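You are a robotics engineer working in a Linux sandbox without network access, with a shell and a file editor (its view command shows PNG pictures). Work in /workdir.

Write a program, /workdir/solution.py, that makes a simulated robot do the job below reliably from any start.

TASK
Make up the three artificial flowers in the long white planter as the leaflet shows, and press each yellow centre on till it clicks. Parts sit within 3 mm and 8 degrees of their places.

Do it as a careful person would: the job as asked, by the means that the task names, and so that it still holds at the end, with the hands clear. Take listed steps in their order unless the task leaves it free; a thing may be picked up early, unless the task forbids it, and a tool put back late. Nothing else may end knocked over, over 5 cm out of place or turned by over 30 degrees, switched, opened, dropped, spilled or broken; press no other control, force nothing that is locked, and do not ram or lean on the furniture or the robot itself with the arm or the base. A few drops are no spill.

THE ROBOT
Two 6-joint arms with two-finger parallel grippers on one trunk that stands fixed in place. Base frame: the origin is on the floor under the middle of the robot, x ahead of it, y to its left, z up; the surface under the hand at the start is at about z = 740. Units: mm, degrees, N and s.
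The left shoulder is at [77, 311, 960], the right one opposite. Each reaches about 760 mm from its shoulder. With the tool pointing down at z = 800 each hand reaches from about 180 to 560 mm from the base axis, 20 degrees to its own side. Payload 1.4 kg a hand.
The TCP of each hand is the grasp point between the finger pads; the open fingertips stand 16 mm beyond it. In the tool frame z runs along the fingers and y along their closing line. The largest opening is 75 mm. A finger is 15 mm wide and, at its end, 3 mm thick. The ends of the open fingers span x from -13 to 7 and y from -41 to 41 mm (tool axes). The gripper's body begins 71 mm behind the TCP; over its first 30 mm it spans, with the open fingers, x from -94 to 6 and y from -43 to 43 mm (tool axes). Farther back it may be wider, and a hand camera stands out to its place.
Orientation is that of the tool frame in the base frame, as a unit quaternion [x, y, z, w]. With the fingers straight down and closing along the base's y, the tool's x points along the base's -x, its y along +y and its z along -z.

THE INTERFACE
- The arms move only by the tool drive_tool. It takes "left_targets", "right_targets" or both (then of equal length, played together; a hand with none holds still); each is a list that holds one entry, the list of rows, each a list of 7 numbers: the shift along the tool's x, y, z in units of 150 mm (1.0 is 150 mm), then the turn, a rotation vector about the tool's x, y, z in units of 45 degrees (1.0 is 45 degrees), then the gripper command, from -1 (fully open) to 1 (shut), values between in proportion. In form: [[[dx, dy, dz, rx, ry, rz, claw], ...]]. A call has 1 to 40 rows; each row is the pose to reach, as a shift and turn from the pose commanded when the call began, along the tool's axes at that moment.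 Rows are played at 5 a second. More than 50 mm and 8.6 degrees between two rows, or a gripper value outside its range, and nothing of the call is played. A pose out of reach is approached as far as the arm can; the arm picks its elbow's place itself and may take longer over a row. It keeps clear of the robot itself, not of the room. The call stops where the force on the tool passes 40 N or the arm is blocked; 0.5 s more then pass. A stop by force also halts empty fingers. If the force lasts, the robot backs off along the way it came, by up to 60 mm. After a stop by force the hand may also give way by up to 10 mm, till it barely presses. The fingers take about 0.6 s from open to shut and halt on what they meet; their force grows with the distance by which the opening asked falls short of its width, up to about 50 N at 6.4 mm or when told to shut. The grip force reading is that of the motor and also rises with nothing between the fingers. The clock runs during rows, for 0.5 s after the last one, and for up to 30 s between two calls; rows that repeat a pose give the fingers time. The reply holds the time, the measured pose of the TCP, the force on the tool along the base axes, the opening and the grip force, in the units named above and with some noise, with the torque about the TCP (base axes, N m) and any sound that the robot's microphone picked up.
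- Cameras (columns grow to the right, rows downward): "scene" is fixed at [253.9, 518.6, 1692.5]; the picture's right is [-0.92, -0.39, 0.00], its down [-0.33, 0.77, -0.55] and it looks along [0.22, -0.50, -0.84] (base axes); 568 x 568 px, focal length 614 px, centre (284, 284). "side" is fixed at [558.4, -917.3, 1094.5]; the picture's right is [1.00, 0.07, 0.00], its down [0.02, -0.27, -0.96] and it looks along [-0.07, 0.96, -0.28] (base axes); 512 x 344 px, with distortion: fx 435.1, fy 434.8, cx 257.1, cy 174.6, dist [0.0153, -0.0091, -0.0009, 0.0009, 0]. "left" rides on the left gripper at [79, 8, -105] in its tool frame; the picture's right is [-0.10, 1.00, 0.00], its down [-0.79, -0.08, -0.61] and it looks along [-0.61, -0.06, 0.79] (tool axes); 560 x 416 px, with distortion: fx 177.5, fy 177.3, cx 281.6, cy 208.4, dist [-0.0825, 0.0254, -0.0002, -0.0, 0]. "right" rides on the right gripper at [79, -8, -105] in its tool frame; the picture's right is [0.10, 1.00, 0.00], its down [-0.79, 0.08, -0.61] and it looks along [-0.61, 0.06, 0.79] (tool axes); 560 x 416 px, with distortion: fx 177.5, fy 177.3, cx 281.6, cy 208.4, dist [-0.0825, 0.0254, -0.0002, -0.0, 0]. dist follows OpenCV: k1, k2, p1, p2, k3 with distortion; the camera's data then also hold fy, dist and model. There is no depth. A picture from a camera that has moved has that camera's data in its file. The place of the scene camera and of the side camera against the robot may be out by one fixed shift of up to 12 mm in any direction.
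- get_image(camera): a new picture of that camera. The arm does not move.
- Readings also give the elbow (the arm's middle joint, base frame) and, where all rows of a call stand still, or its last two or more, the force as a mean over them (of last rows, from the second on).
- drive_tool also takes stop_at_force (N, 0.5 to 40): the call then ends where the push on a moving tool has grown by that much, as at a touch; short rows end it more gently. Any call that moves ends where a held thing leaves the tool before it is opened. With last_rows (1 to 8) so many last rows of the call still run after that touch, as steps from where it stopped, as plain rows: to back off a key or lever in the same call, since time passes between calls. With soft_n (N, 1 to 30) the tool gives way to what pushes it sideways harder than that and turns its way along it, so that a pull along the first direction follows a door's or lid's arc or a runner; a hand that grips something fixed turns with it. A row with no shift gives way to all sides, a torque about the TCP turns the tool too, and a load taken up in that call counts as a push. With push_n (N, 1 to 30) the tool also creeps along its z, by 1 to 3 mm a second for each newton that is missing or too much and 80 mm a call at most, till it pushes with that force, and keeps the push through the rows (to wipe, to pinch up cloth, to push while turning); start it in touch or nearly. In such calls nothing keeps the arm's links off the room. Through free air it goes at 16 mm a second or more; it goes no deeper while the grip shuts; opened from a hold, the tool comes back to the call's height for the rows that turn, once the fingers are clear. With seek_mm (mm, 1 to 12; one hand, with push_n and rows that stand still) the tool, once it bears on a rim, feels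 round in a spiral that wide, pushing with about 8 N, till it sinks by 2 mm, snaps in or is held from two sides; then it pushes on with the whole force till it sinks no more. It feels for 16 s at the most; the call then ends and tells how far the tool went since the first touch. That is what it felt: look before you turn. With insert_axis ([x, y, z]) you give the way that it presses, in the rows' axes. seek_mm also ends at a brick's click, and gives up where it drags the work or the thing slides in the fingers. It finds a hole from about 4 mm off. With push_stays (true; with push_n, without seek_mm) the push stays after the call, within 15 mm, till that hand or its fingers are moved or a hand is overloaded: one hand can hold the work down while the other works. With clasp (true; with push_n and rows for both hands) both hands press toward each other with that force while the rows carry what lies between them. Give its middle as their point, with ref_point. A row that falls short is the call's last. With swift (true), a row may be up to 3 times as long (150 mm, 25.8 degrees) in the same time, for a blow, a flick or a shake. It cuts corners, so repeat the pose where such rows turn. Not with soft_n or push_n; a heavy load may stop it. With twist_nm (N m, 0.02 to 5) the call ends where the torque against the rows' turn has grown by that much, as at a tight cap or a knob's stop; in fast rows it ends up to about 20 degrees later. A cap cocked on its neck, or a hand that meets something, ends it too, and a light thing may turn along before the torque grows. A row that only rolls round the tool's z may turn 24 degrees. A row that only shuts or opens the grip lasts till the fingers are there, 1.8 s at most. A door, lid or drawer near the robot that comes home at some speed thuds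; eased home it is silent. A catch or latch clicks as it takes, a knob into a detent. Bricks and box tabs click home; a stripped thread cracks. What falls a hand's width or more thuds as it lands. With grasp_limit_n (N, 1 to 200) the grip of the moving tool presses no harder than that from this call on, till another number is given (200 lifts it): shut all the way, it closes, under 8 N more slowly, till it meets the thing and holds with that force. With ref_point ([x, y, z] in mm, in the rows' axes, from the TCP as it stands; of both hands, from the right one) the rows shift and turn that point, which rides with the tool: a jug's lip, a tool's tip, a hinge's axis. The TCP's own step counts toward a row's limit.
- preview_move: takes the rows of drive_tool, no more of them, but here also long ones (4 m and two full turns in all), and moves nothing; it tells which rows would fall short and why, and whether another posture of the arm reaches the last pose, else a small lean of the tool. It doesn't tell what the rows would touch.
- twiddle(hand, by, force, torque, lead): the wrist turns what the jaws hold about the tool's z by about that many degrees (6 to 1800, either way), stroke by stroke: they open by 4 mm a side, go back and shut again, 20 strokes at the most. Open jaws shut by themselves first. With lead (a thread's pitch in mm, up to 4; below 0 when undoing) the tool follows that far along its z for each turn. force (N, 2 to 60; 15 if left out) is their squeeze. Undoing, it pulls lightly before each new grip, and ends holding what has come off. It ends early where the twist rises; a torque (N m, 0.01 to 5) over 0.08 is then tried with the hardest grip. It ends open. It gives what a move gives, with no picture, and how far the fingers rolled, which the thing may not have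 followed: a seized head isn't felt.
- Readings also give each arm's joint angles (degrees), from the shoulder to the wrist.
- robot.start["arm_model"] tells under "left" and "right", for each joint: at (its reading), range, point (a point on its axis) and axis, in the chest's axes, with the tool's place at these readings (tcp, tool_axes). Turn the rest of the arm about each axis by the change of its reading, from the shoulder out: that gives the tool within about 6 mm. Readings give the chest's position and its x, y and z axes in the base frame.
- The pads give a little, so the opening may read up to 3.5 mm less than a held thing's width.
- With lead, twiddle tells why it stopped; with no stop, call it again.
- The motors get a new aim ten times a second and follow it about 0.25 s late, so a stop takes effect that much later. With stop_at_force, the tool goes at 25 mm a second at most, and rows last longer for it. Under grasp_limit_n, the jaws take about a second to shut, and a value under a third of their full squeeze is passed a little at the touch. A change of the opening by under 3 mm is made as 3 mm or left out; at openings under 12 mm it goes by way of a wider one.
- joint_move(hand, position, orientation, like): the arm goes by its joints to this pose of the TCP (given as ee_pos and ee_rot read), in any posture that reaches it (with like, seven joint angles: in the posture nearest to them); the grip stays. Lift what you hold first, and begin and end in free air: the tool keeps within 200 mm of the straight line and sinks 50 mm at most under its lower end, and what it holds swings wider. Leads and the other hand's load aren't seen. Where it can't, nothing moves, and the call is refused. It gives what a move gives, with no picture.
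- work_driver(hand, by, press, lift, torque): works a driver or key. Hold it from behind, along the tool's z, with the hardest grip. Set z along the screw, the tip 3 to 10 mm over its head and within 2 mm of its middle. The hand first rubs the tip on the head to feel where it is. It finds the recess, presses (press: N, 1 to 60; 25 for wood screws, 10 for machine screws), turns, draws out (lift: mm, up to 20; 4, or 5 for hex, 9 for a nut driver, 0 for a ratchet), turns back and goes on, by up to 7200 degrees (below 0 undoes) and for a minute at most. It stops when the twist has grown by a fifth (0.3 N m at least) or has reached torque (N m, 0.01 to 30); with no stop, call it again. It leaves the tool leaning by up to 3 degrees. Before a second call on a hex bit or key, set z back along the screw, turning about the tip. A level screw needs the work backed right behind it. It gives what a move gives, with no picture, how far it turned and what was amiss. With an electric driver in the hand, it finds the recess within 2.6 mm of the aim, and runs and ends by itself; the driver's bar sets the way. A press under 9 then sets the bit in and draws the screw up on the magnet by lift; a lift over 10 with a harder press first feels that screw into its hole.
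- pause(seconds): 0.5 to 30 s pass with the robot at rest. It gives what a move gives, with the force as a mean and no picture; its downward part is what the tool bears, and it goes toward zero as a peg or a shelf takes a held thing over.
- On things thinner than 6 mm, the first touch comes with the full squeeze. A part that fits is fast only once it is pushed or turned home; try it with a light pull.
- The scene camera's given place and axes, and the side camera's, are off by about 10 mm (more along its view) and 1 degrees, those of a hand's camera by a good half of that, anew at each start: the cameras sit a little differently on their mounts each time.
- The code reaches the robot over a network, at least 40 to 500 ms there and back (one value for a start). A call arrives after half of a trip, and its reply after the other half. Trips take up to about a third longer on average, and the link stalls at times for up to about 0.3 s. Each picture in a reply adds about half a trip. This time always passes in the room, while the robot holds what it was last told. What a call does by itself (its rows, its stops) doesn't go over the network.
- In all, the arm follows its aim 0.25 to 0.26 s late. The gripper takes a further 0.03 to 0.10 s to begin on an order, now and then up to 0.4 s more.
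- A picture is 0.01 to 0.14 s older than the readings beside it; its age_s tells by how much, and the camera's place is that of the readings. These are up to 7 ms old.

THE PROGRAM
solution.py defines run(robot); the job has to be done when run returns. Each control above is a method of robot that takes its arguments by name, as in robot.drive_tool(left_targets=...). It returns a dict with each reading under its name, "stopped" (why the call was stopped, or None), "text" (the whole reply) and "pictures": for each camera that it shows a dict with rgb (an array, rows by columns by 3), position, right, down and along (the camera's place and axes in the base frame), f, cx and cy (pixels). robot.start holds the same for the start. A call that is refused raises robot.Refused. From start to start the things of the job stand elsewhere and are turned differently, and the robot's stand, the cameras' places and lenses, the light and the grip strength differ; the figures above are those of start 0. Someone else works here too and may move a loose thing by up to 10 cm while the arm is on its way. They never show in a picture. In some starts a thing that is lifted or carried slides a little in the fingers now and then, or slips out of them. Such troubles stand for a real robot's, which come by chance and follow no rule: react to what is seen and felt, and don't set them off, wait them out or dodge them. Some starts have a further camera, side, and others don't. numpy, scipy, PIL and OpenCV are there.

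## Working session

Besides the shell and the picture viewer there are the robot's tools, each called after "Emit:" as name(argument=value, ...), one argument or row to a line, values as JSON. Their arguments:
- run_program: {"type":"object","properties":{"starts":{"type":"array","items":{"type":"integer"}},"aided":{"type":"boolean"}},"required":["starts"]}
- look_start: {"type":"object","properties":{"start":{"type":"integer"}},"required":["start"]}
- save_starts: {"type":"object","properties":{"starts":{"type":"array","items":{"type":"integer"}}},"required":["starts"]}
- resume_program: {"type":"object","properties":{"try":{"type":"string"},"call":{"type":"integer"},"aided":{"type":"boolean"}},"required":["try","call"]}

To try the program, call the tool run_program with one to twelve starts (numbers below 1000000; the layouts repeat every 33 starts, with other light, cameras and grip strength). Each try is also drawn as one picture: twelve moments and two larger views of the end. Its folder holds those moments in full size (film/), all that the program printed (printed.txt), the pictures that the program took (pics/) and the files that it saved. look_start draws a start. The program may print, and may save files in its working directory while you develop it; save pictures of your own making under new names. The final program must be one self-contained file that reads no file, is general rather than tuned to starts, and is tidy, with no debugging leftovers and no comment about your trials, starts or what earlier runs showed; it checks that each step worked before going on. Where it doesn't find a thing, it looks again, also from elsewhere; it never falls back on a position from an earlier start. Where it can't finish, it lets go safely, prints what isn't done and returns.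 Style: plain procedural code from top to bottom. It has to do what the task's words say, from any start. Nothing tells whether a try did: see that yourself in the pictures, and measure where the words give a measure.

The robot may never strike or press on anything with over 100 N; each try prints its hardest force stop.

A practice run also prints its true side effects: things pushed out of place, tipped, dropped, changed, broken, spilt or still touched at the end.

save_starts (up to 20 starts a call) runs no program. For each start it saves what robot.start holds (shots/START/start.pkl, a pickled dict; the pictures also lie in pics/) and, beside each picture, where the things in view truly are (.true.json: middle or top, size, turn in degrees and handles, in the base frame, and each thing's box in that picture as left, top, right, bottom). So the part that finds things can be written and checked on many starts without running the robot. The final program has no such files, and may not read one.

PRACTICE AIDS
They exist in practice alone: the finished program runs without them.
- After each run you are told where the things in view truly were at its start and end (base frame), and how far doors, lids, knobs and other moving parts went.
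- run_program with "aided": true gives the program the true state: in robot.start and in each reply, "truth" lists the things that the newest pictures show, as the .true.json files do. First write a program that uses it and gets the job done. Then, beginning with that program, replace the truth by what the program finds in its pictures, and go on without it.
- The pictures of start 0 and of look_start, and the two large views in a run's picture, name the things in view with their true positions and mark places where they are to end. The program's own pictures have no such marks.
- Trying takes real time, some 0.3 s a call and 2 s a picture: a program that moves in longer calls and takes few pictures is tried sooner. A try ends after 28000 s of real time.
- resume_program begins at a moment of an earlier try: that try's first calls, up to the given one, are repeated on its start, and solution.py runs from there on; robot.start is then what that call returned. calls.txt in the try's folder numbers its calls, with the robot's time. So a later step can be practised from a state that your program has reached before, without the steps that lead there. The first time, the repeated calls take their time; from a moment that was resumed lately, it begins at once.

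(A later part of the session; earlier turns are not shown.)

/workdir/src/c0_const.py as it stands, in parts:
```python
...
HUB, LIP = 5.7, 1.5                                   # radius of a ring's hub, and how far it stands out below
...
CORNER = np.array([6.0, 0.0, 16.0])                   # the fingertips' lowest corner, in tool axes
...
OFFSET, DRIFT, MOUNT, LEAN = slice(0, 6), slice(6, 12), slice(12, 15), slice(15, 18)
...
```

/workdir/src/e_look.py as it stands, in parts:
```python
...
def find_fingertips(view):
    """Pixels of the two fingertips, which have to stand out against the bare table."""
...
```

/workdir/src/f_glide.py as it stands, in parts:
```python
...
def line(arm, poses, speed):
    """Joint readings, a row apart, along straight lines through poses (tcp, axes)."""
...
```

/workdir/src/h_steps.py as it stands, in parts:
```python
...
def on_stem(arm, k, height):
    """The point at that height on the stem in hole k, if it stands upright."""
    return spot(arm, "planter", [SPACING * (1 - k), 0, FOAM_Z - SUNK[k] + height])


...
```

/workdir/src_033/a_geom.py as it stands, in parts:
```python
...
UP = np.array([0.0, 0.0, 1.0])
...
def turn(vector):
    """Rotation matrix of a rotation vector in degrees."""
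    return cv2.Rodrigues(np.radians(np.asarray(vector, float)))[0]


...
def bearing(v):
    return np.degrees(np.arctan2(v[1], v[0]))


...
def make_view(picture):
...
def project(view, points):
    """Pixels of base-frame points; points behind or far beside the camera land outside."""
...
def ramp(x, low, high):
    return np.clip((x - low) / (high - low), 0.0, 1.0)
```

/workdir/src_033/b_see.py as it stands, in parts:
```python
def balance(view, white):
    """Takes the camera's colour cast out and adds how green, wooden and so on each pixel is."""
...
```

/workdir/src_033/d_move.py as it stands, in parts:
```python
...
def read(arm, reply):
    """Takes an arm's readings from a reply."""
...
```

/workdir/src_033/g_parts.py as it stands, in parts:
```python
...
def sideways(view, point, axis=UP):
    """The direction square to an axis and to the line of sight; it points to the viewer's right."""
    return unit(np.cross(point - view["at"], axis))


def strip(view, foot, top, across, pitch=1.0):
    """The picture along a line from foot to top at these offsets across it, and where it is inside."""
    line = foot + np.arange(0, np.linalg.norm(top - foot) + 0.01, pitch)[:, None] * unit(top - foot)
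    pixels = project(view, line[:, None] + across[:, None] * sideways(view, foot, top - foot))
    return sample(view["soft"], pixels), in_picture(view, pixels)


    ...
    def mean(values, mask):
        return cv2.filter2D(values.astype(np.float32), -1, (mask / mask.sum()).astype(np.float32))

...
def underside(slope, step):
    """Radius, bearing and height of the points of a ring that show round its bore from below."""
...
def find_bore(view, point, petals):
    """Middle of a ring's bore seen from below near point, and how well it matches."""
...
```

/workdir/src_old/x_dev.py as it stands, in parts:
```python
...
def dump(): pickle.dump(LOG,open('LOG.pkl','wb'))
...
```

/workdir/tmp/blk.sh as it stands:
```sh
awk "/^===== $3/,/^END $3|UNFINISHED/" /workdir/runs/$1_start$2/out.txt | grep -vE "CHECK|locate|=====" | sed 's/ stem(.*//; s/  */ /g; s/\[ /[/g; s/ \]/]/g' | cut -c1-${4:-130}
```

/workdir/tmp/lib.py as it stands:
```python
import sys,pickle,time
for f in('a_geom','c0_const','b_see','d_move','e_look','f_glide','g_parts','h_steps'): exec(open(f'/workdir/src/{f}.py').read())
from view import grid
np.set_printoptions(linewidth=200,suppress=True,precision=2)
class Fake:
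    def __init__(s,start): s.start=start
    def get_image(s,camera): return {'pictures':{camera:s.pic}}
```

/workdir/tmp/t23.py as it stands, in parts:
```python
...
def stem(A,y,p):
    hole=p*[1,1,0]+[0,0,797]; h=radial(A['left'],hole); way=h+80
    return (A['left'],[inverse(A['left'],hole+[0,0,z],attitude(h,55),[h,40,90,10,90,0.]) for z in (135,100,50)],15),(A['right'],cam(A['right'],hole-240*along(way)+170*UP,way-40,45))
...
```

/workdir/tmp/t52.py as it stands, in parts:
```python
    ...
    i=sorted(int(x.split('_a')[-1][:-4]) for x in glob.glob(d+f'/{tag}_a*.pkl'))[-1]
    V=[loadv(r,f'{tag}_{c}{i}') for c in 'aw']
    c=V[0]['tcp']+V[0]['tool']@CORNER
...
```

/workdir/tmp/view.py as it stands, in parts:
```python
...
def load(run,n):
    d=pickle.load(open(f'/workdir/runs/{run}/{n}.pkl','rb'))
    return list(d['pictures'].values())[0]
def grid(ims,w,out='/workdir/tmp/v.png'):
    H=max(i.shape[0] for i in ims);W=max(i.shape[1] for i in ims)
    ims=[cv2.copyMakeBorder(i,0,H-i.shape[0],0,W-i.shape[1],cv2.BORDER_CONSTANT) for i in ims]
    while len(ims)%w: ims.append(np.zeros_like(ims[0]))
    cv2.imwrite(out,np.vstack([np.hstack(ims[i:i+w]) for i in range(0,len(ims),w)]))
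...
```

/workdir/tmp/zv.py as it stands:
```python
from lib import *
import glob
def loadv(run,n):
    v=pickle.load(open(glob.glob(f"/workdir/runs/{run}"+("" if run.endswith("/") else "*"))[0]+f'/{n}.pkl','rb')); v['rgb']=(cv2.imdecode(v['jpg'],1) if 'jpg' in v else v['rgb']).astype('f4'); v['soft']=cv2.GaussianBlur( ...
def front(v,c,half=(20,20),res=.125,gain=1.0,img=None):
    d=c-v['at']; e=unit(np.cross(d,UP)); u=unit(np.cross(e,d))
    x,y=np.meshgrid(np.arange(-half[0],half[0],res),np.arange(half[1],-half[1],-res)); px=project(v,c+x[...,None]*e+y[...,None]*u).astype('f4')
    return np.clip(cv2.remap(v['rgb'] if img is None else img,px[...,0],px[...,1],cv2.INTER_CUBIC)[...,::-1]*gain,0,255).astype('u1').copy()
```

View /workdir/tmp/v.png

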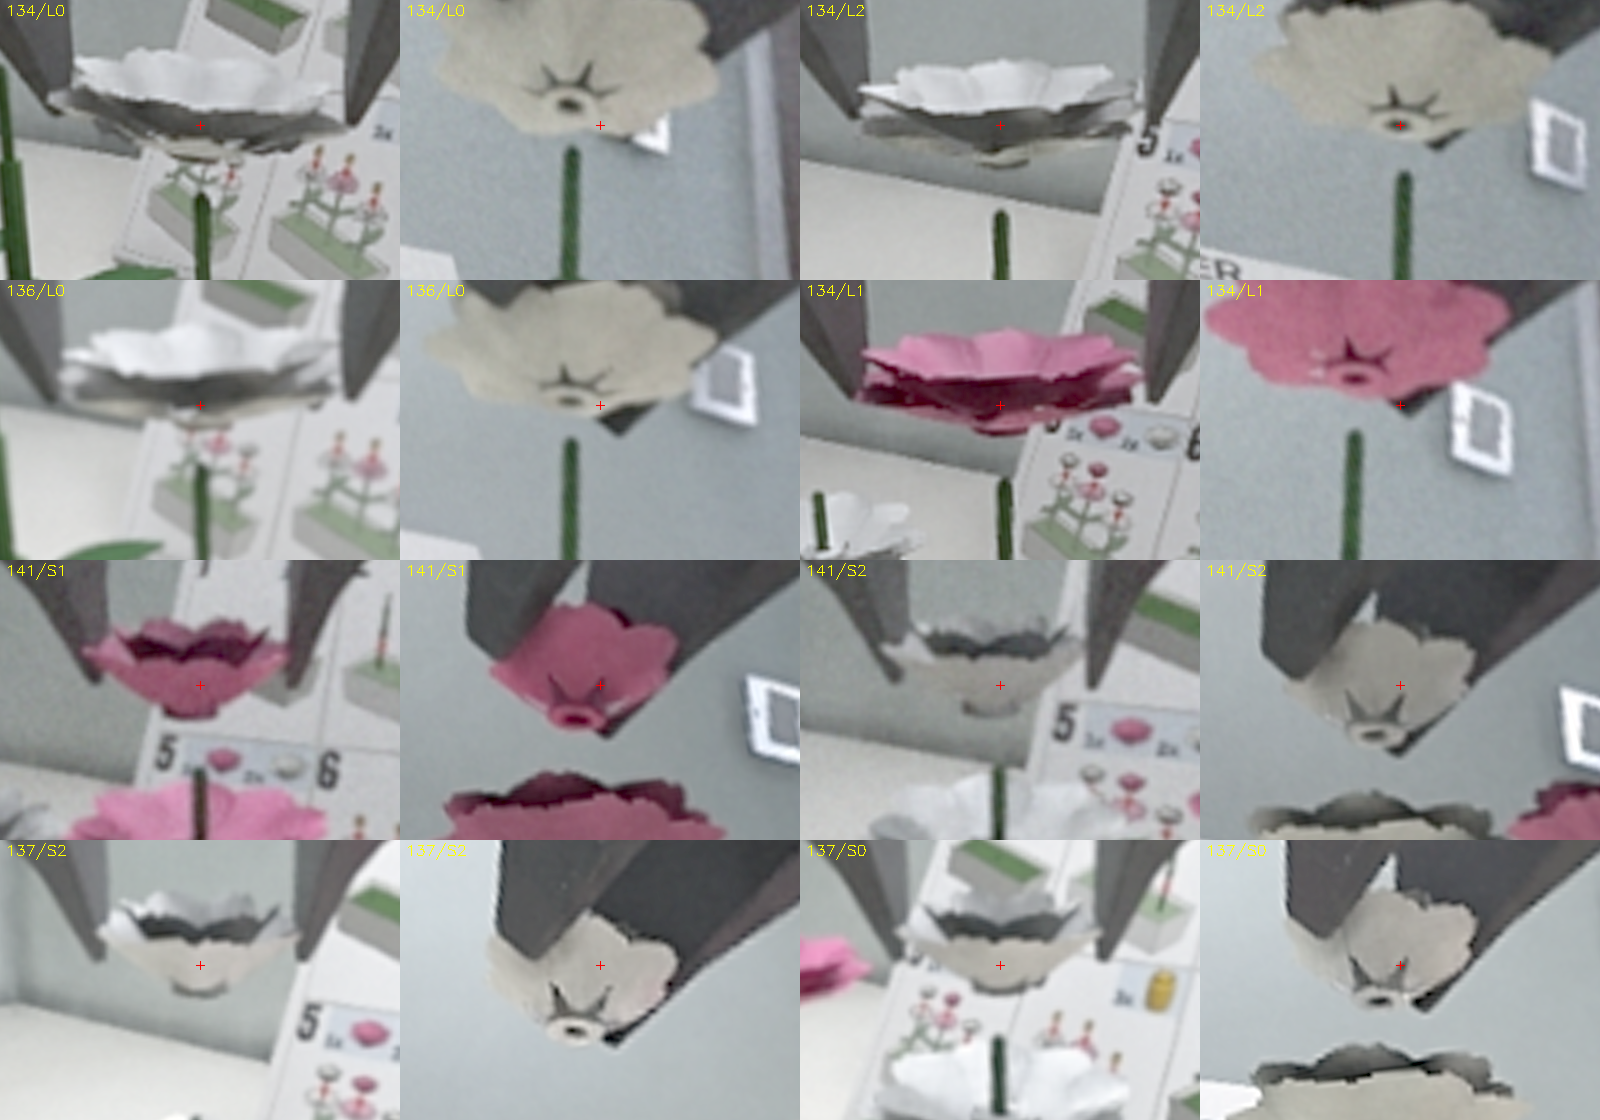

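```bash
cd /workdir/tmp && cat > t53.py <<'E'
from zv import *
import re
np.set_printoptions(precision=1,suppress=True,linewidth=200)
for run in sys.argv[1:]:
  for d in sorted(glob.glob(f'/workdir/runs/{run}_start*')):
    r=d[14:]+'/'; row=r[4:]; n=0
    for l in open(d+'/out.txt'):
        if 'aligned' in l: n+=1
        if 'THREAD' in l:
            if n>1: row+=' %s:%d'%(l.split()[1],n)
            n=0
    out=''
    for h in (0,1):
      for ck in ('s0','L0','S2','end'):
        try: arm=pickle.load(open(d+f'/ck_{ck}.pkl','rb'))[1][h]
        except Exception: continue
        st=arm['state']; loc=(CORNER-arm['eye']-st[MOUNT])@(turn(st[LEAN])@arm['eye_axes'])
        if ck=='s0': l0=loc
        else: out+=' %s'%((loc/loc[2]*l0[2]-l0)[:2])
      out+=' |'
    print(out,row)
E
python t53.py 032 034
```

```text
 [0. 0.] [0. 0.] [0. 0.] | [-0.  0.] [-0.  0.] [-0.  0.] | start100/
 [0. 0.] [0. 0.] [0.1 0.1] | [-0.  0.] [-0.  0.] [-0.  0.] | start102/ S1:4
 [-0.  0.] [-0.  0.] [0. 0.] | [-0.  0.] [-0.  0.] [-0. -0.] | start105/
 [ 0. -0.] [ 0. -0.] | [-0.  0.] [0. 0.] | start109/
 [0. 0.] [0. 0.] [0.1 0. ] | [-0.  0.] [-0.  0.] [-0.  0.] | start112/
 [-0.  0.] [0. 0.] [0. 0.] | [-0.  0.] [-0.  0.] [-0.  0.] | start116/
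 [0. 0.] [0. 0.] [0.  0.1] | [0. 0.] [-0.  0.] [-0.1  0. ] | start119/
 [-0.1 -0. ] [-0.1 -0. ] [-0.1 -0.1] | [-0.  0.] [-0.  0.] [-0.1  0. ] | start124/
 [ 0. -0.] [ 0.1 -0. ] [ 0.1 -0.1] | [0. 0.] [-0.  0.] [-0.  0.] | start132/
 [-0.   0.1] [0.  0.1] [-0.   0.1] | [-0.  0.] [-0.1  0. ] [-0.1  0. ] | start134/
 [-0.   0.1] [0.  0.1] [0.  0.2] | [-0.  0.] [-0. -0.] [-0.1 -0. ] | start136/
 [ 0. -0.] [ 0. -0.] [ 0.1 -0.1] | [-0.  0.] [-0.1  0. ] [-0.1  0. ] | start137/
 [-0.  0.] [0. 0.] [0.  0.1] | [-0.  0.] [-0.  0.] [-0.  0.] | start139/
 [-0.1 -0. ] [-0. -0.] [-0.  -0.1] | [-0.  0.] [-0.  0.] [-0.  0.] | start140/
 [-0. -0.] [ 0.  -0.1] [ 0.  -0.1] | [0. 0.] [-0. -0.] [-0. -0.] | start141/ L1:2 S2:4 S1:4
 [-0.1 -0. ] [-0.1  0. ] [-0.1 -0. ] | [-0.  0.] [-0. -0.] [-0.1  0. ] | start142/
```

```bash
cd /workdir/tmp && ls ../runs/034_start141/pics | head -12; head -5 ../runs/034_start141/out.txt; cat > t54.py <<'E'
from zv import *
import json
from PIL import Image
ims=[]
for r in sys.argv[1:]:
    d='/workdir/runs/'+r
    f=sorted(glob.glob(d+'/pics/*_right.png'))[1]; j=json.load(open(f[:-3]+'json'))
    j['rgb']=np.array(Image.open(f).convert('RGB')); v=make_view(j)
    balance(v,np.median(v["rgb"][100:180, 240:320].reshape(-1, 3), 0)); t=find_fingertips(v); print(r,f[-14:],t.ravel())
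    x0,y0=int(t[:,0].mean())-75,int(t[:,1].mean())-20
    im=cv2.resize(np.clip(v['rgb'],0,255).astype('u1')[y0:y0+55,x0:x0+150,::-1],None,fx=5,fy=5,interpolation=cv2.INTER_CUBIC)
    for p in t: cv2.drawMarker(im,tuple(np.round((p-[x0,y0]+.5)*5).astype(int).tolist()),(0,0,255),0,10)
    ims.append(im)
grid(ims,2)
E
python t54.py 034_start141 034_start137 034_start132 034_start142
```

```text
000_left.json
000_left.png
000_right.json
000_right.png
000_scene.json
000_scene.png
000_side.json
000_side.png
003_left.json
003_left.png
006_left.json
006_left.png
mount [ 1.6 -0.9  3.3  0.1  0.  -0.1]
  locate left planter True 0.99 [556.6 -66.4 -92.5] [ 0.  -0.1 -0.1 -0.  -0.  -0. ]
  locate left stem board True 0.97 [573.3 292.5 -10.7] [-0.   0.3  0.3  0.2 -0.1  0.1]
mount [ 8.4 -2.1  3.4 -0.2  0.1  0.3]
  locate right planter True 0.99 [567.4 -79.7 -97.7] [ 0.  -0.  -0.  -0.   0.1 -0. ]
034_start141 /010_right.png [235.75 197.02 331.62 203.63]
034_start137 /010_right.png [225.56 188.99 323.81 197.72]
034_start132 /010_right.png [223.07 187.27 321.55 193.82]
034_start142 /010_right.png [234.93 181.18 330.39 190.24]
```

View /workdir/tmp/v.png

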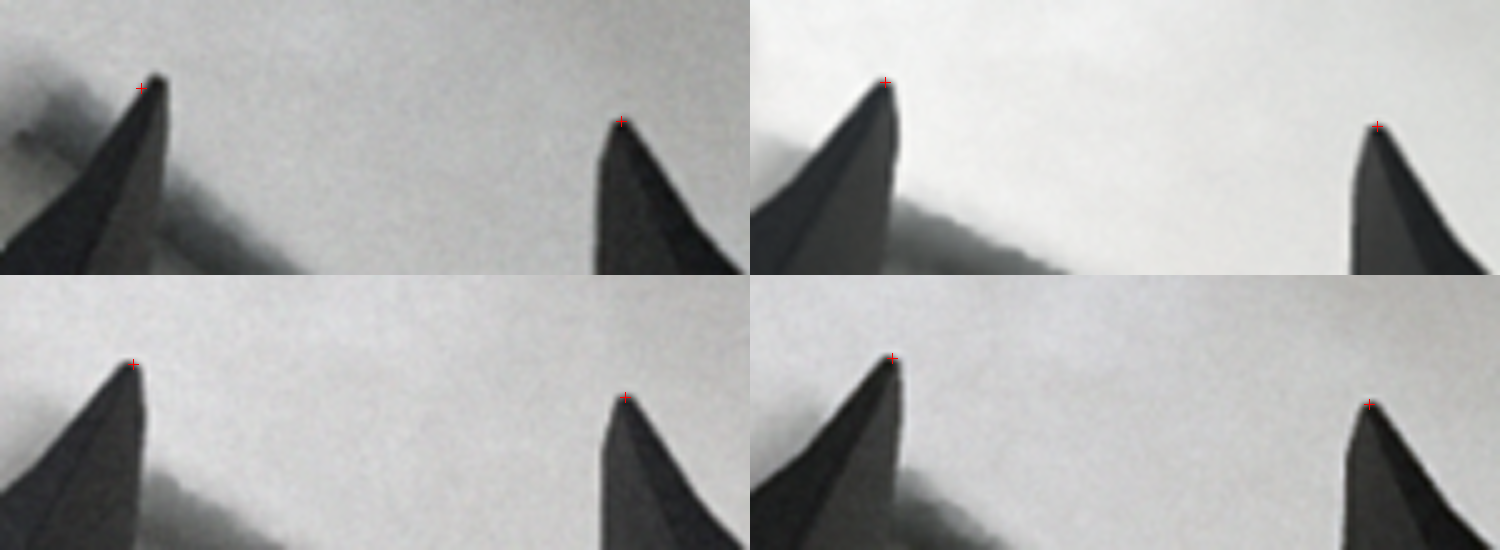

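```bash
cd /workdir/tmp && cat t42.py; cat > t55.py <<'E'
from zv import *
ims=[]
for n in sys.argv[2:]:
    r,tag,i=n.split(':'); r+='/'; d='/workdir/runs/'+r
    arm=pickle.load(open(d+f'/{tag}_a{i}.pkl','rb')); k=int(tag[1])
    for c in 'aw':
        v=loadv(r,f'{tag}_{c}{i}'); p=on_stem(arm,k,115)
        im=front(v,p,(45,65),.3,1.0); im=(255*(im/255.)**.6).astype('u1'); cv2.putText(im,r[-4:]+tag+i,(5,15),0,.5,(0,255,255),1); cv2.drawMarker(im,(150,int(55/.3)),(0,0,255),0,8); ims.append(im)
grid(ims,int(sys.argv[1]))
E
python t55.py 6 034_start137:S2:1 034_start137:S2:5 034_start137:S2:9 034_start137:S0:1 034_start141:S2:1 034_start134:L0:1;  bash blk.sh 034 137 S2 150 | grep SEEN
```

```text
from zv import *
ims=[]
for run,n,k,rise in (('032_start102/','S1_w1',1,9),('032_start102/','S1_w9',1,-.6),('032_start102/','L1_w1',1,9),('032_start105/','S1_w1',1,9),('030_start27/','S1_w1',1,9),('030_start12/','S0_w1',0,9),('032_start105/','S2_w1',2,9),('032_start100/','S2_w1',2,9)):
    a=loadv(run,n); arm={'state':a['state']}
    st,sc=find_stem(a,on_stem(arm,k,rise),UP,[(int(SUNK[k])+6,70),(102,121)],14); nk,cl=find_neck(a,st)
    c=on_stem(arm,k,rise+85); res=.2; half=(15,75)
    im=front(a,c,half,res); im=(255*(im/255.)**.6).astype('u1')
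    d=c-a['at']; e=unit(np.cross(d,UP)); u=unit(np.cross(e,d))
    def f(P):
        w=P-a['at']; w=w*(d@d)/(w@d)-d; return int((w@e+half[0])/res),int((half[1]-w@u)/res)
    for h in range(30,150,10): cv2.circle(im,f(st[0]+(st[1]-st[0])*h/151),1,(0,0,255),-1)
    cv2.circle(im,f(st[0]+(st[1]-st[0])*(NECK+nk)/151),3,(0,255,255),1)
    cv2.putText(im,run[9:]+n+' %.2f %.2f'%(sc,cl),(2,12),0,.35,(0,255,255),1); ims.append(im)
    up=unit(st[1]-st[0]); colour = strip(a, st[0] + (NECK - 22) * up, st[0] + (NECK + 12) * up, np.arange(-2.5, 2.6), .25)[0]
    level = np.sqrt(colour + 4); print(n,np.linalg.norm(level - np.median(level[:48], 0), axis=2).mean(1)[::8].round(1))
grid(ims,8)
 1 NOT SEEN stems 0.54 0.66 match 0.84 neck -13.0 -0.29 side -0.7 2.5 (533 14 928 y158 t3)
 2 NOT SEEN stems 0.53 0.64 match 0.79 neck 0.0 0.04 (533 15 934 y158 t3)
 3 NOT SEEN stems 0.48 0.63 match 0.8 neck -13.0 -0.05 (533 15 939 y158 t4)
 4 NOT SEEN stems 0.41 0.64 match 0.74 neck -13.0 -0.07 (533 15 942 y158 t4)
 5 NOT SEEN stems 0.52 0.68 match 0.83 neck -13.0 -0.31 (532 15 926 y158 t2)
 6 NOT SEEN stems 0.54 0.66 match 0.83 neck -0.8 0.07 (532 15 927 y158 t2)
 7 NOT SEEN stems 0.50 0.65 match 0.85 neck -13.0 -0.39 (532 15 932 y158 t3)
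 8 NOT SEEN stems 0.49 0.64 match 0.82 neck -13.0 -0.02 (533 15 938 y158 t3)
 9 NOT SEEN stems 0.60 0.67 match 0.8 neck -0.5 0.09 (532 14 926 y158 t2)
 10 NOT SEEN stems 0.54 0.68 match 0.77 neck -13.0 -0.12 (533 15 930 y158 t3)
 11 NOT SEEN stems 0.49 0.68 match 0.8 neck -13.0 -0.38 (533 15 937 y158 t3)
 12 NOT SEEN stems 0.50 0.68 match 0.78 neck -13.0 -0.41 (533 15 938 y158 t3)
```

View /workdir/tmp/v.png

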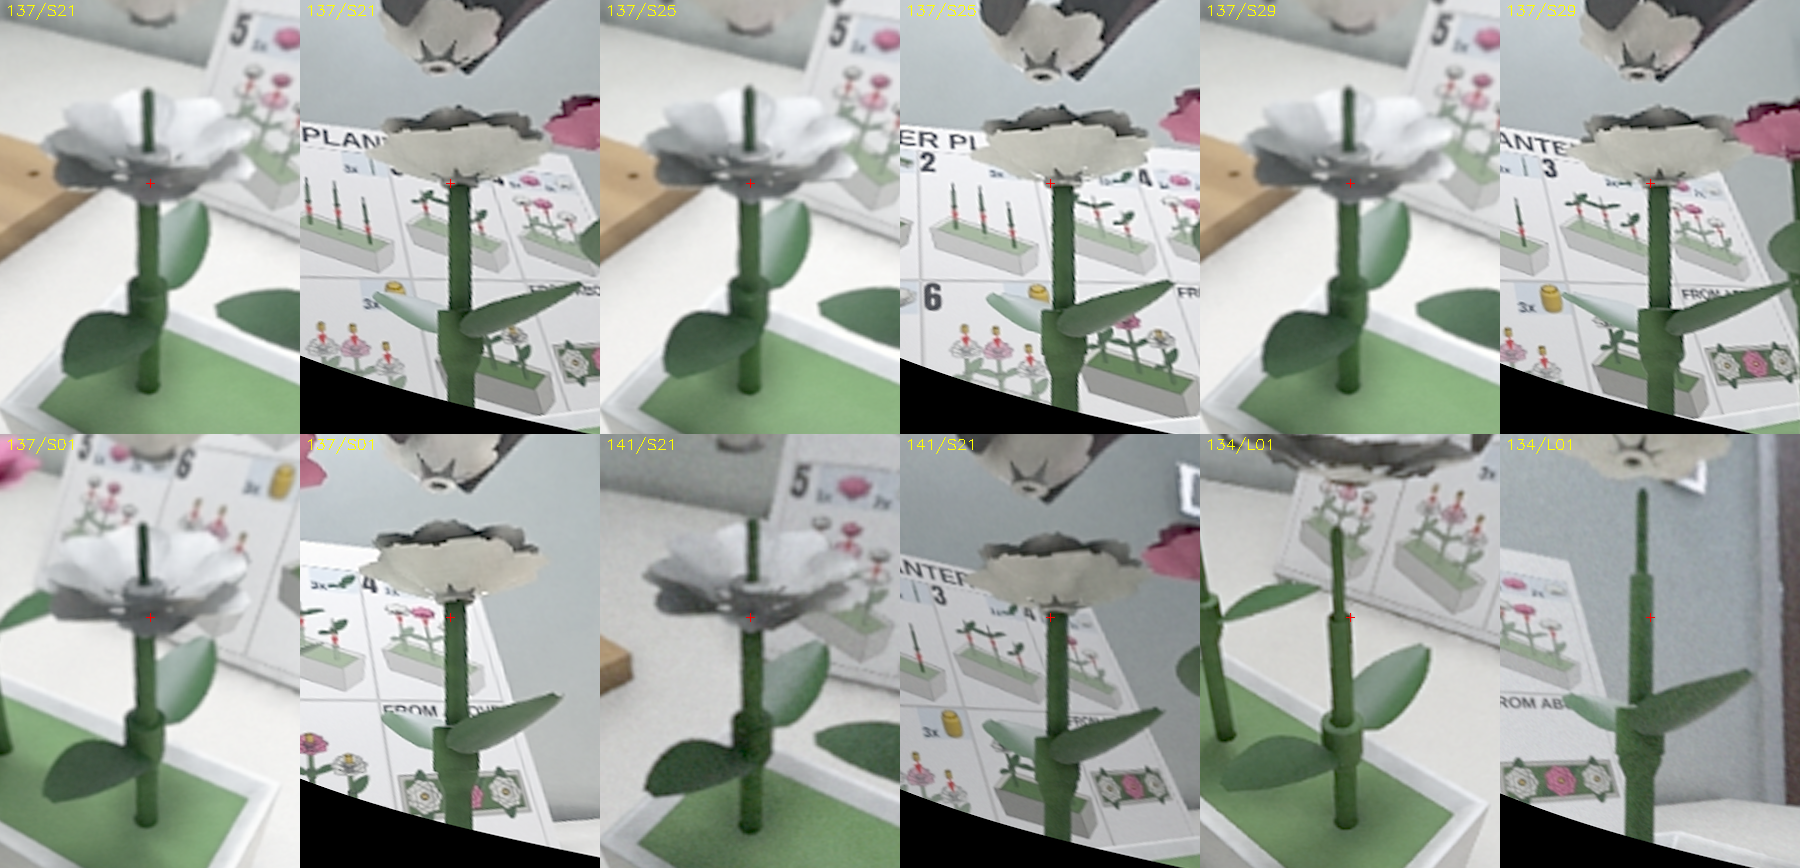

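```bash
cd /workdir/tmp && cat > t56.py <<'E'
import sys,re,glob
def wrap(a,p): return (a+p/2)%p-p/2
for run in sys.argv[2:]:
  for d in sorted(glob.glob(f'/workdir/runs/{run}_start*')):
    txt=open(d+'/out.txt').read(); row=d[-3:]
    for m in re.finditer(r'===== ([%s]\d) .*?\nEND \S+ [^\n]*'%sys.argv[1],txt,re.S):
        b=m[0]; tag=m[1]
        if b.count('=====')>1: continue
        P=re.findall(r'P\(\S+ \S+ y(\S+)\)',b)
        if not P: continue
        per={'C':180,'L':360/7,'S':60}[tag[0]]; goal=int(P[-1])+({'0':90,'1':35,'2':90}[tag[1]] if tag[0]=='C' else 0)
        Y=lambda l:[int(x) for x in re.findall(r'y(-?\d+) t',l.split(' stem(')[0].split('stems')[0] if 'miss' not in l else l)]
        L=b.split('\n'); c=[l for l in L if l.startswith('  claw 0')][-1]; i=len(L)-1-L[::-1].index(c)
        y0=int(re.findall(r'y(-?\d+) t',c)[0]); y1=int(re.findall(r'y(-?\d+) t',c.split('->')[1])[0]); y2=Y(L[i+1])[0]
        rel=[l for l in L if l.startswith('  claw')][-1]; j=len(L)-1-L[::-1].index(rel)
        al=[l for l in L if 'miss' in l][-1]
        ys=[Y(al)[0],int(re.findall(r'y(-?\d+) t',rel)[0]),int(re.findall(r'y(-?\d+) t',rel.split('->')[1])[0]),Y(L[j+1])[0]]
        row+='  %s %2d %2d |%s'%(tag,y1-y0,y2-y1,''.join('%3d'%round(wrap(y-goal,per)) for y in ys))
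    print(row)
E
python t56.py C 032 034; python t56.py L 032 034; python t56.py S 032 034
```

```text
100  C0  0  0 |  0  0  0  0  C1  1  0 |  0  0  0  0  C2  2  0 |  2  2  2  2
102  C0 -1  0 | -1 -1 -1 -1  C1  0  0 |  1  1  1  1  C2  1  0 |  1  1  1  1
105  C0  0  0 |  1  1  1  1  C1  0  0 |  2  2  2  2  C2  2  0 |  4  4  4  4
109  C0  0  0 |  0  0  0  0  C1  1  0 |  1  1  1  1  C2  3  0 |  2  2  2  2
112  C0  1  0 |  2  2  2  2  C1  0  0 |  0  0  0  0  C2  1  0 |  0  0  0  0
116  C0  0  0 |  0  0  0  0  C1  0  0 |  1  1  1  1  C2  2  0 |  1  1  1  1
119  C0  0  0 |  1  1  1  1  C1  0  0 |  0  0  0  0  C2  1  0 |  1  2  1  1
124  C0  0  0 |  1  1  1  1  C1  0  0 |  1  1  1  1  C2  3  0 |  3  3  3  3
132  C0  0  0 |  1  1  1  1  C1  0  0 |  1  1  1  1  C2 -1  1 |  1  1  1  1
134  C0  0  0 |  1  1  1  1  C1  0  0 |  0  0  0  0  C2  3  0 |  4  4  4  4
136  C0  3  0 |  4  4  4  4  C1  0  0 |  1  1  1  1  C2  0  0 |  3  3  3  3
137  C0  2  0 |  1  1  1  1  C1  0  0 |  1  1  1  1  C2  1  0 |  7  7  7  7
139  C0  0  0 |  1  1  1  1  C1  1  0 |  1  1  2  2  C2  1  0 |  1  1  1  1
140  C0 -1  0 |  0  0  0  0  C1  0  0 |  0  0  0  0  C2  0  0 |  0  0  0  0
141  C0  1  0 |  1  1  1  1  C1  0  0 |  1  1  1  1  C2  1  0 |  0  0  0  0
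142  C0  1  0 |  2  2  2  2  C1  0  0 |  0  0  0  0  C2  6  0 |  6  6  6  6
100  L0 -1  0 |  0  0  0  0  L2 -1  0 | -1 -1 -1 -1  L1  0  0 |  0  0  0  0
102  L0  0  0 | -1 -1 -1 -1  L2  0  0 | -2 -2 -2 -2  L1 -1  0 | -1 -1 -1 -1
105  L0  0  0 | -1 -1 -1 -1  L2 -1  0 |  0  0  0  0  L1  0  0 |  0  0  0  0
109
112  L0  0  0 |  0  0  0  0  L2 -1  0 | -1 -1 -1 -1  L1 -1  0 | -2 -2 -2 -2
116  L0  0  0 |  0 -1  0  0  L2 -1  1 |  0  0 -1 -1  L1 -1  0 | -1 -1 -1 -1
119  L0  0  0 |  0  0  0  0  L2 -1  0 | -1 -1 -1 -1  L1 -1  0 |  0  0  0  0
124  L0  0  0 |  0  0  0  0  L2 -1  0 | -1 -1 -1 -1  L1 -2  0 | -1 -1 -1 -1
132  L0  0  0 |  0  0  0  0  L2 -1  0 | -1 -1 -1 -1  L1  0  0 | -1 -1 -1 -1
134  L0 -21  0 |-23-23-23-23  L2 -1  0 | -1 -1 -1 -1  L1 -1  0 | -1 -1  0  0
136  L0  1  0 |  1  1  1  1  L2  0  0 | -1 -1 -1 -1  L1 -1  0 | -2 -2 -2 -2
137  L0  0  0 |  0 -1  0  0  L2  0  0 | -1 -1 -1 -1  L1  0  0 | -1 -1 -1 -1
139  L0  0  0 |  0  0  0  0  L2  0  0 | -1 -1 -1 -1  L1  8  0 |  1  1  2  2
140  L0  0  0 |  0  0 -1 -1  L2  0  0 | -1 -1 -1 -1  L1  8  0 |  2  2  1  1
141  L0  0  0 |  0  0  0  0  L2  0  0 |  0  0  0  0  L1  0  0 |  0  0  0  0
142  L0  0  0 |  0  0 -1 -1  L2 -1  0 |  0  0  0  0  L1 -1  0 | -1 -1 -2 -2
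100  S0 -3  0 | -3 -3 -3 -3  S2  0  0 | -1 -1 -2 -2  S1 -1  0 | -1 -2 -2 -2
102  S0 -1  0 |  0 -1 -1 -1  S2 -1  0 | -1 -1 -2 -2  S1 -1  0 | -2 -2  0  0
105  S0  0 -1 |  1  1  1  1  S2  1  0 |  2  2  2  2  S1 -1  0 |  0  0  0  0
109
112  S0 -2  0 | -2 -2 -2 -2  S2 -2  0 | -3 -3 -3 -3  S1  1  0 |  0  0  0  0
116  S0 -3  0 | -2 -2 -2 -2  S2 -4  0 | -3 -3 -3 -3  S1  0  0 | -1 -1 -1 -1
119  S0  0  0 |  0 -1 -1 -1  S2  0  0 | -1 -1 -1 -1  S1 -3  0 | -3 -3 -3 -3
124  S0 -1  0 | -1 -1 -1 -1  S2 -2  0 | -1 -1 -1 -1  S1  1  0 |  0  0  0  0
132  S0  0  0 |  0  0  0  0  S2 -1  0 | -1 -1 -1 -1  S1  0  0 |  0  0  0  0
134  S0 -3  0 | -3 -3 -3 -3  S2  0  0 |  0  0  0  0  S1  0  0 |  0  0  0  0
136  S0 -1  0 | -1 -1 -1 -1  S2  0  0 |  0  0  0  0  S1  0  0 |  0  0  0  0
137  S0 -1  0 | -1 -1 -1 -1
139  S0  0 -1 |  0  0  0  0  S2 -1  0 | -1 -1 -1 -1  S1 -1  0 | -1 -1 -1 -1
140  S0  0  0 |  0  0  0  0  S2 -1  0 | -1 -1 -1 -1  S1 -1  0 | -2 -2 -2 -2
141  S0  0  0 |  0  0  0  0  S2 -2  0 | -2 -2 -2 -2  S1  0  0 |  0  0 12 12
142  S0 -2  0 | -1 -1 -1 -1  S2 -2  0 | -2 -2 -2 -2  S1 -1  0 |  0  0  0  0
```

```bash
cd /workdir/tmp && cat > t57.py <<'E'
from zv import *
ims=[]
for n in sys.argv[2:]:
    r,tag=n.split(':'); r+='/'
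    v=loadv(r,tag+'_p'); c=v['tcp']+v['tool']@CORNER
    im=front(v,c-3*UP,(40,28),.2,1.0); im=(255*(im/255.)**.7).astype('u1'); cv2.putText(im,r[-4:]+tag+' %.1f'%v['width'],(5,15),0,.5,(0,255,255),1); ims.append(im)
grid(ims,int(sys.argv[1]))
E
python t57.py 4 034_start134:L0 034_start132:L0 034_start136:L2 034_start141:L2 034_start139:L1 034_start140:L1 034_start141:L1 034_start142:L1 034_start142:C2 034_start141:C2 034_start137:C2 034_start141:C1; ls ../runs/033_start109 | tr '\n' ' '
```

```text
L0_v0.pkl L0_v1.pkl L0_v2.pkl L0_v3.pkl L0_v4.pkl L1_v0.pkl L1_v1.pkl L1_v2.pkl L1_v3.pkl L1_v4.pkl L2_v0.pkl L2_v1.pkl L2_v2.pkl L2_v3.pkl L2_v4.pkl S0_v0.pkl S0_v1.pkl S0_v2.pkl S0_v3.pkl S0_v4.pkl S1_v0.pkl S1_v1.pkl S1_v2.pkl S1_v3.pkl S1_v4.pkl S2_v0.pkl S2_v1.pkl S2_v2.pkl S2_v3.pkl S2_v4.pkl calls.txt film film.png out.txt pics printed.txt solution.py 
```

View /workdir/tmp/v.png

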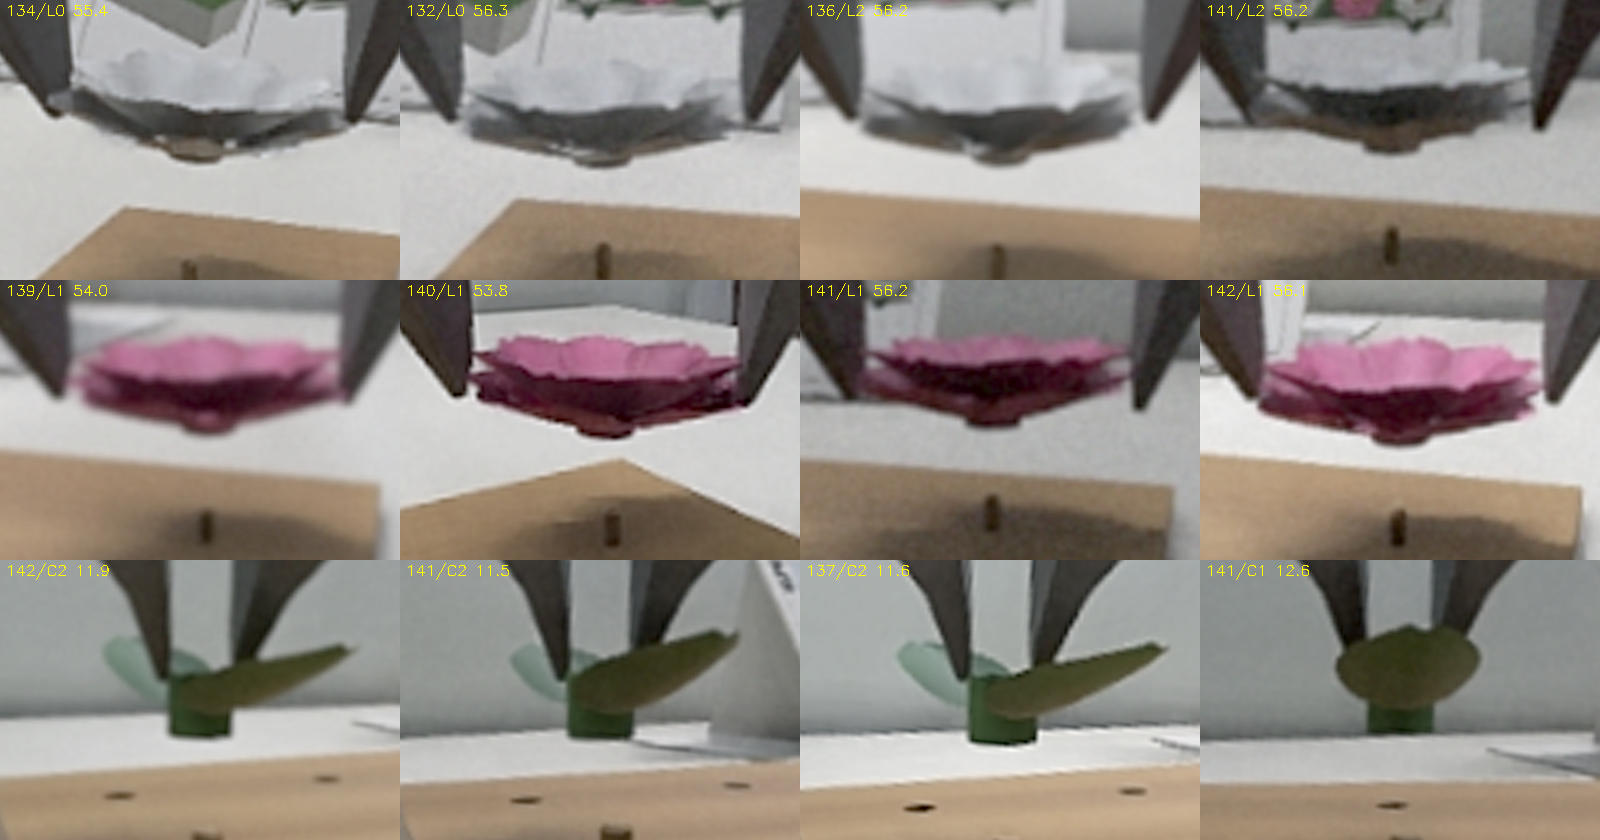

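```bash
cd /workdir/tmp && cat > t58.py <<'E'
from zv import *
import re
def bore_scores(view, point, petals, N=6):
    def blurred(image, width, height=None):
        return cv2.GaussianBlur(image.astype(np.float32), (0, 0), sigmaX=width / step, sigmaY=(height or width) / step)
    def dark_marks(image):
        marks = cv2.morphologyEx(image, cv2.MORPH_BLACKHAT, cv2.getStructuringElement(cv2.MORPH_ELLIPSE, (13, 13)))
        return marks - blurred(marks, 1.1)
    step, reach, period = 0.4, 30.0, 360 / petals
    span = np.arange(-reach, reach + 0.01, step)
    colour = strip(view, point - reach * UP, point + reach * UP, span, step)[0].astype(np.float32)
    marks = dark_marks(np.sqrt(colour.mean(2)))
    radius, angle, height = underside((point[2] - view["at"][2]) / np.linalg.norm((point - view["at"])[:2]), step)
    scores = []
    for petal in np.arange(N) * period / N:
        cleft = period / 2 - np.abs(wrap(angle - petal, period)) < 0.18 * period * ramp(radius, 10, HUB)
        shade = np.where(radius > 16, 0.35, np.where(height < 0.15, radius < 2.4, 0.3 + 0.7 * (cleft | (height < LIP))))
        scores.append(cv2.matchTemplate(marks, dark_marks(blurred(1 - shade, 0.9)), cv2.TM_CCOEFF_NORMED, mask=(radius < 12).astype(np.float32)))
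    return np.nan_to_num(scores, posinf=0.0)
def data(runs):
  for run in runs:
   for d in sorted(glob.glob(f'/workdir/runs/{run}_start*')):
    r=d[14:]+'/'
    for tag in ('L0','L2','L1','S0','S2','S1'):
        for i in sorted(int(x.split('_a')[-1][:-4]) for x in glob.glob(d+f'/{tag}_a*.pkl'))[:3]:
            a,w=[loadv(r,f'{tag}_{c}{i}') for c in 'aw']; c=a['tcp']+a['tool']@CORNER
            T=[t for t in w['truth'] if ('large' if tag[0]=='L' else 'small') in t['name']]; P=[t for t in w['truth'] if 'planter' in t['name']]
            if not P or not T: continue
            t=min(T,key=lambda t:np.linalg.norm(np.array(t['centre'])-c))
            yield r[4:]+tag,i,a,w,c,t['yaw']-P[0]['yaw'],7 if tag[0]=='L' else 6
if __name__=='__main__':
  E={6:[],7:[]}
  for n,i,a,w,c,e,p in data(sys.argv[1:]):
    S=bore_scores(w,c-2*UP,p); m=S.max(0); I,J=np.unravel_index(m.argmax(),m.shape)
    s=S[:,I,J]; per=360/p
    ph=np.degrees(np.angle((s*np.exp(2j*np.pi*np.arange(6)/6)).sum()))/p
    est=wrap(bearing(sideways(w,c))+ph-a['state'][20],per); e=wrap(e,per)
    E[p].append((e,wrap(est-e,per),m.max()))
    if abs(e)>4 or abs(wrap(est-e,per))>4: print(n,i,'true %.1f est %.1f m %.2f'%(e,est,m.max()))
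  for p in E: x=np.array(E[p]); print(p,len(x),x[:,1].mean(),x[:,1].std(),np.percentile(x[:,1],[0,2,50,98,100]))
E
time python t58.py 032 034 | tail -40
```

```text
start102/L2 1 true -0.7 est 4.8 m 0.73
start102/S1 8 true -1.0 est 10.6 m 0.43
start105/L2 5 true 0.3 est 5.1 m 0.82
start105/L1 1 true 0.3 est 6.1 m 0.77
start105/L1 3 true 0.3 est 5.3 m 0.76
start105/S1 3 true 0.0 est 10.5 m 0.79
start112/L0 3 true 0.3 est 5.0 m 0.78
start112/L2 1 true -0.7 est 3.9 m 0.79
start112/L2 3 true -0.7 est 4.4 m 0.76
start116/L0 1 true 0.3 est 4.9 m 0.78
start116/L2 1 true -0.7 est 4.4 m 0.77
start119/L0 7 true 0.3 est 4.7 m 0.77
start119/L2 1 true -0.7 est 4.3 m 0.75
start119/L2 7 true -0.7 est 3.4 m 0.76
start124/L0 1 true -0.7 est 5.3 m 0.77
start132/L2 1 true -0.7 est 5.8 m 0.66
start132/L2 3 true -0.7 est 4.5 m 0.74
start132/L1 3 true -0.7 est -5.4 m 0.69
start132/S2 1 true -1.0 est 3.1 m 0.74
start134/L0 1 true -22.7 est -22.3 m 0.72
start134/L0 7 true -22.7 est -20.2 m 0.71
start134/L2 1 true -0.7 est 5.0 m 0.75
start134/L2 5 true -0.7 est 3.7 m 0.80
start136/L2 1 true -0.7 est 5.1 m 0.76
start136/S1 2 true 0.0 est 25.9 m 0.45
start137/L1 6 true -0.7 est -6.6 m 0.81
start139/L0 1 true 0.3 est -4.5 m 0.75
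start139/L0 5 true 0.3 est -4.9 m 0.79
start139/L1 4 true 1.3 est -6.8 m 0.79
start140/L0 1 true -0.7 est -5.5 m 0.80
start140/L2 6 true -0.7 est 3.6 m 0.80
start140/S1 1 true -2.0 est 2.0 m 0.74
start141/L0 3 true 0.3 est -5.1 m 0.78
start141/L1 6 true 0.3 est -7.1 m 0.78
start141/S2 1 true -2.0 est 2.1 m 0.74
start142/L0 1 true -0.7 est 5.3 m 0.76
start142/L2 1 true -0.7 est 5.2 m 0.76
start142/L1 4 true -0.7 est 4.4 m 0.69
6 93 1.7171189881110325 3.4201594564650915 [-3.74 -2.84  1.37 10.65 25.94]
7 91 1.0599530640640422 3.6352610414346227 [-8.1  -6.18  1.73  6.04  6.55]
real	0m23.126s
user	0m21.425s
sys	0m1.750s
```

```bash
cd /workdir/tmp && cat > t59.py <<'E'
from t58 import *
D=[]
for n,i,a,w,c,e,p in data(sys.argv[1:]):
    b,m=find_bore(w,c-2*UP,p)
    if m>0.55: D.append((n,i,{k:w[k] for k in ('f','c','dist','at','axes')}|{'soft':w['soft'].astype('f2'),'rgb':w['rgb'].astype('u1')},b,e+a['state'][20],p,wrap(e,360/p)))
pickle.dump(D,open('/tmp/bores.pkl','wb')); print(len(D))
E
python t59.py 030 031 032 034; cat > t60.py <<'E'
from zv import *
D=pickle.load(open('/tmp/bores.pkl','rb')); ims=[]
for p in (7,6):
  L=[d for d in D if d[5]==p]
  for n,i,w,b,yaw,p,e in L[::len(L)//9][:9]:
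    r,t=np.meshgrid(np.arange(0,32,.16),np.arange(-110,110,.5),indexing='ij'); face=bearing(w['at']-b)
    h=np.where(r<HUB,0,LIP+(r-HUB)*(0.33 if p==7 else .8))
    P=b+np.stack([r*np.cos(np.radians(face+t)),r*np.sin(np.radians(face+t)),h],-1); px=project(w,P).astype('f4')
    im=cv2.remap(w['rgb'],px[...,0],px[...,1],cv2.INTER_CUBIC)[::-1,:,::-1].copy()
    for k in range(p):
        x=int((wrap(yaw+k*360/p-face)+110)*2); cv2.line(im,(x,0),(x,12),(0,0,255),1)
    cv2.putText(im,n,(5,190),0,.5,(0,255,255),1); ims.append(im)
grid(ims,3)
E
python t60.py
```

```text
248
```

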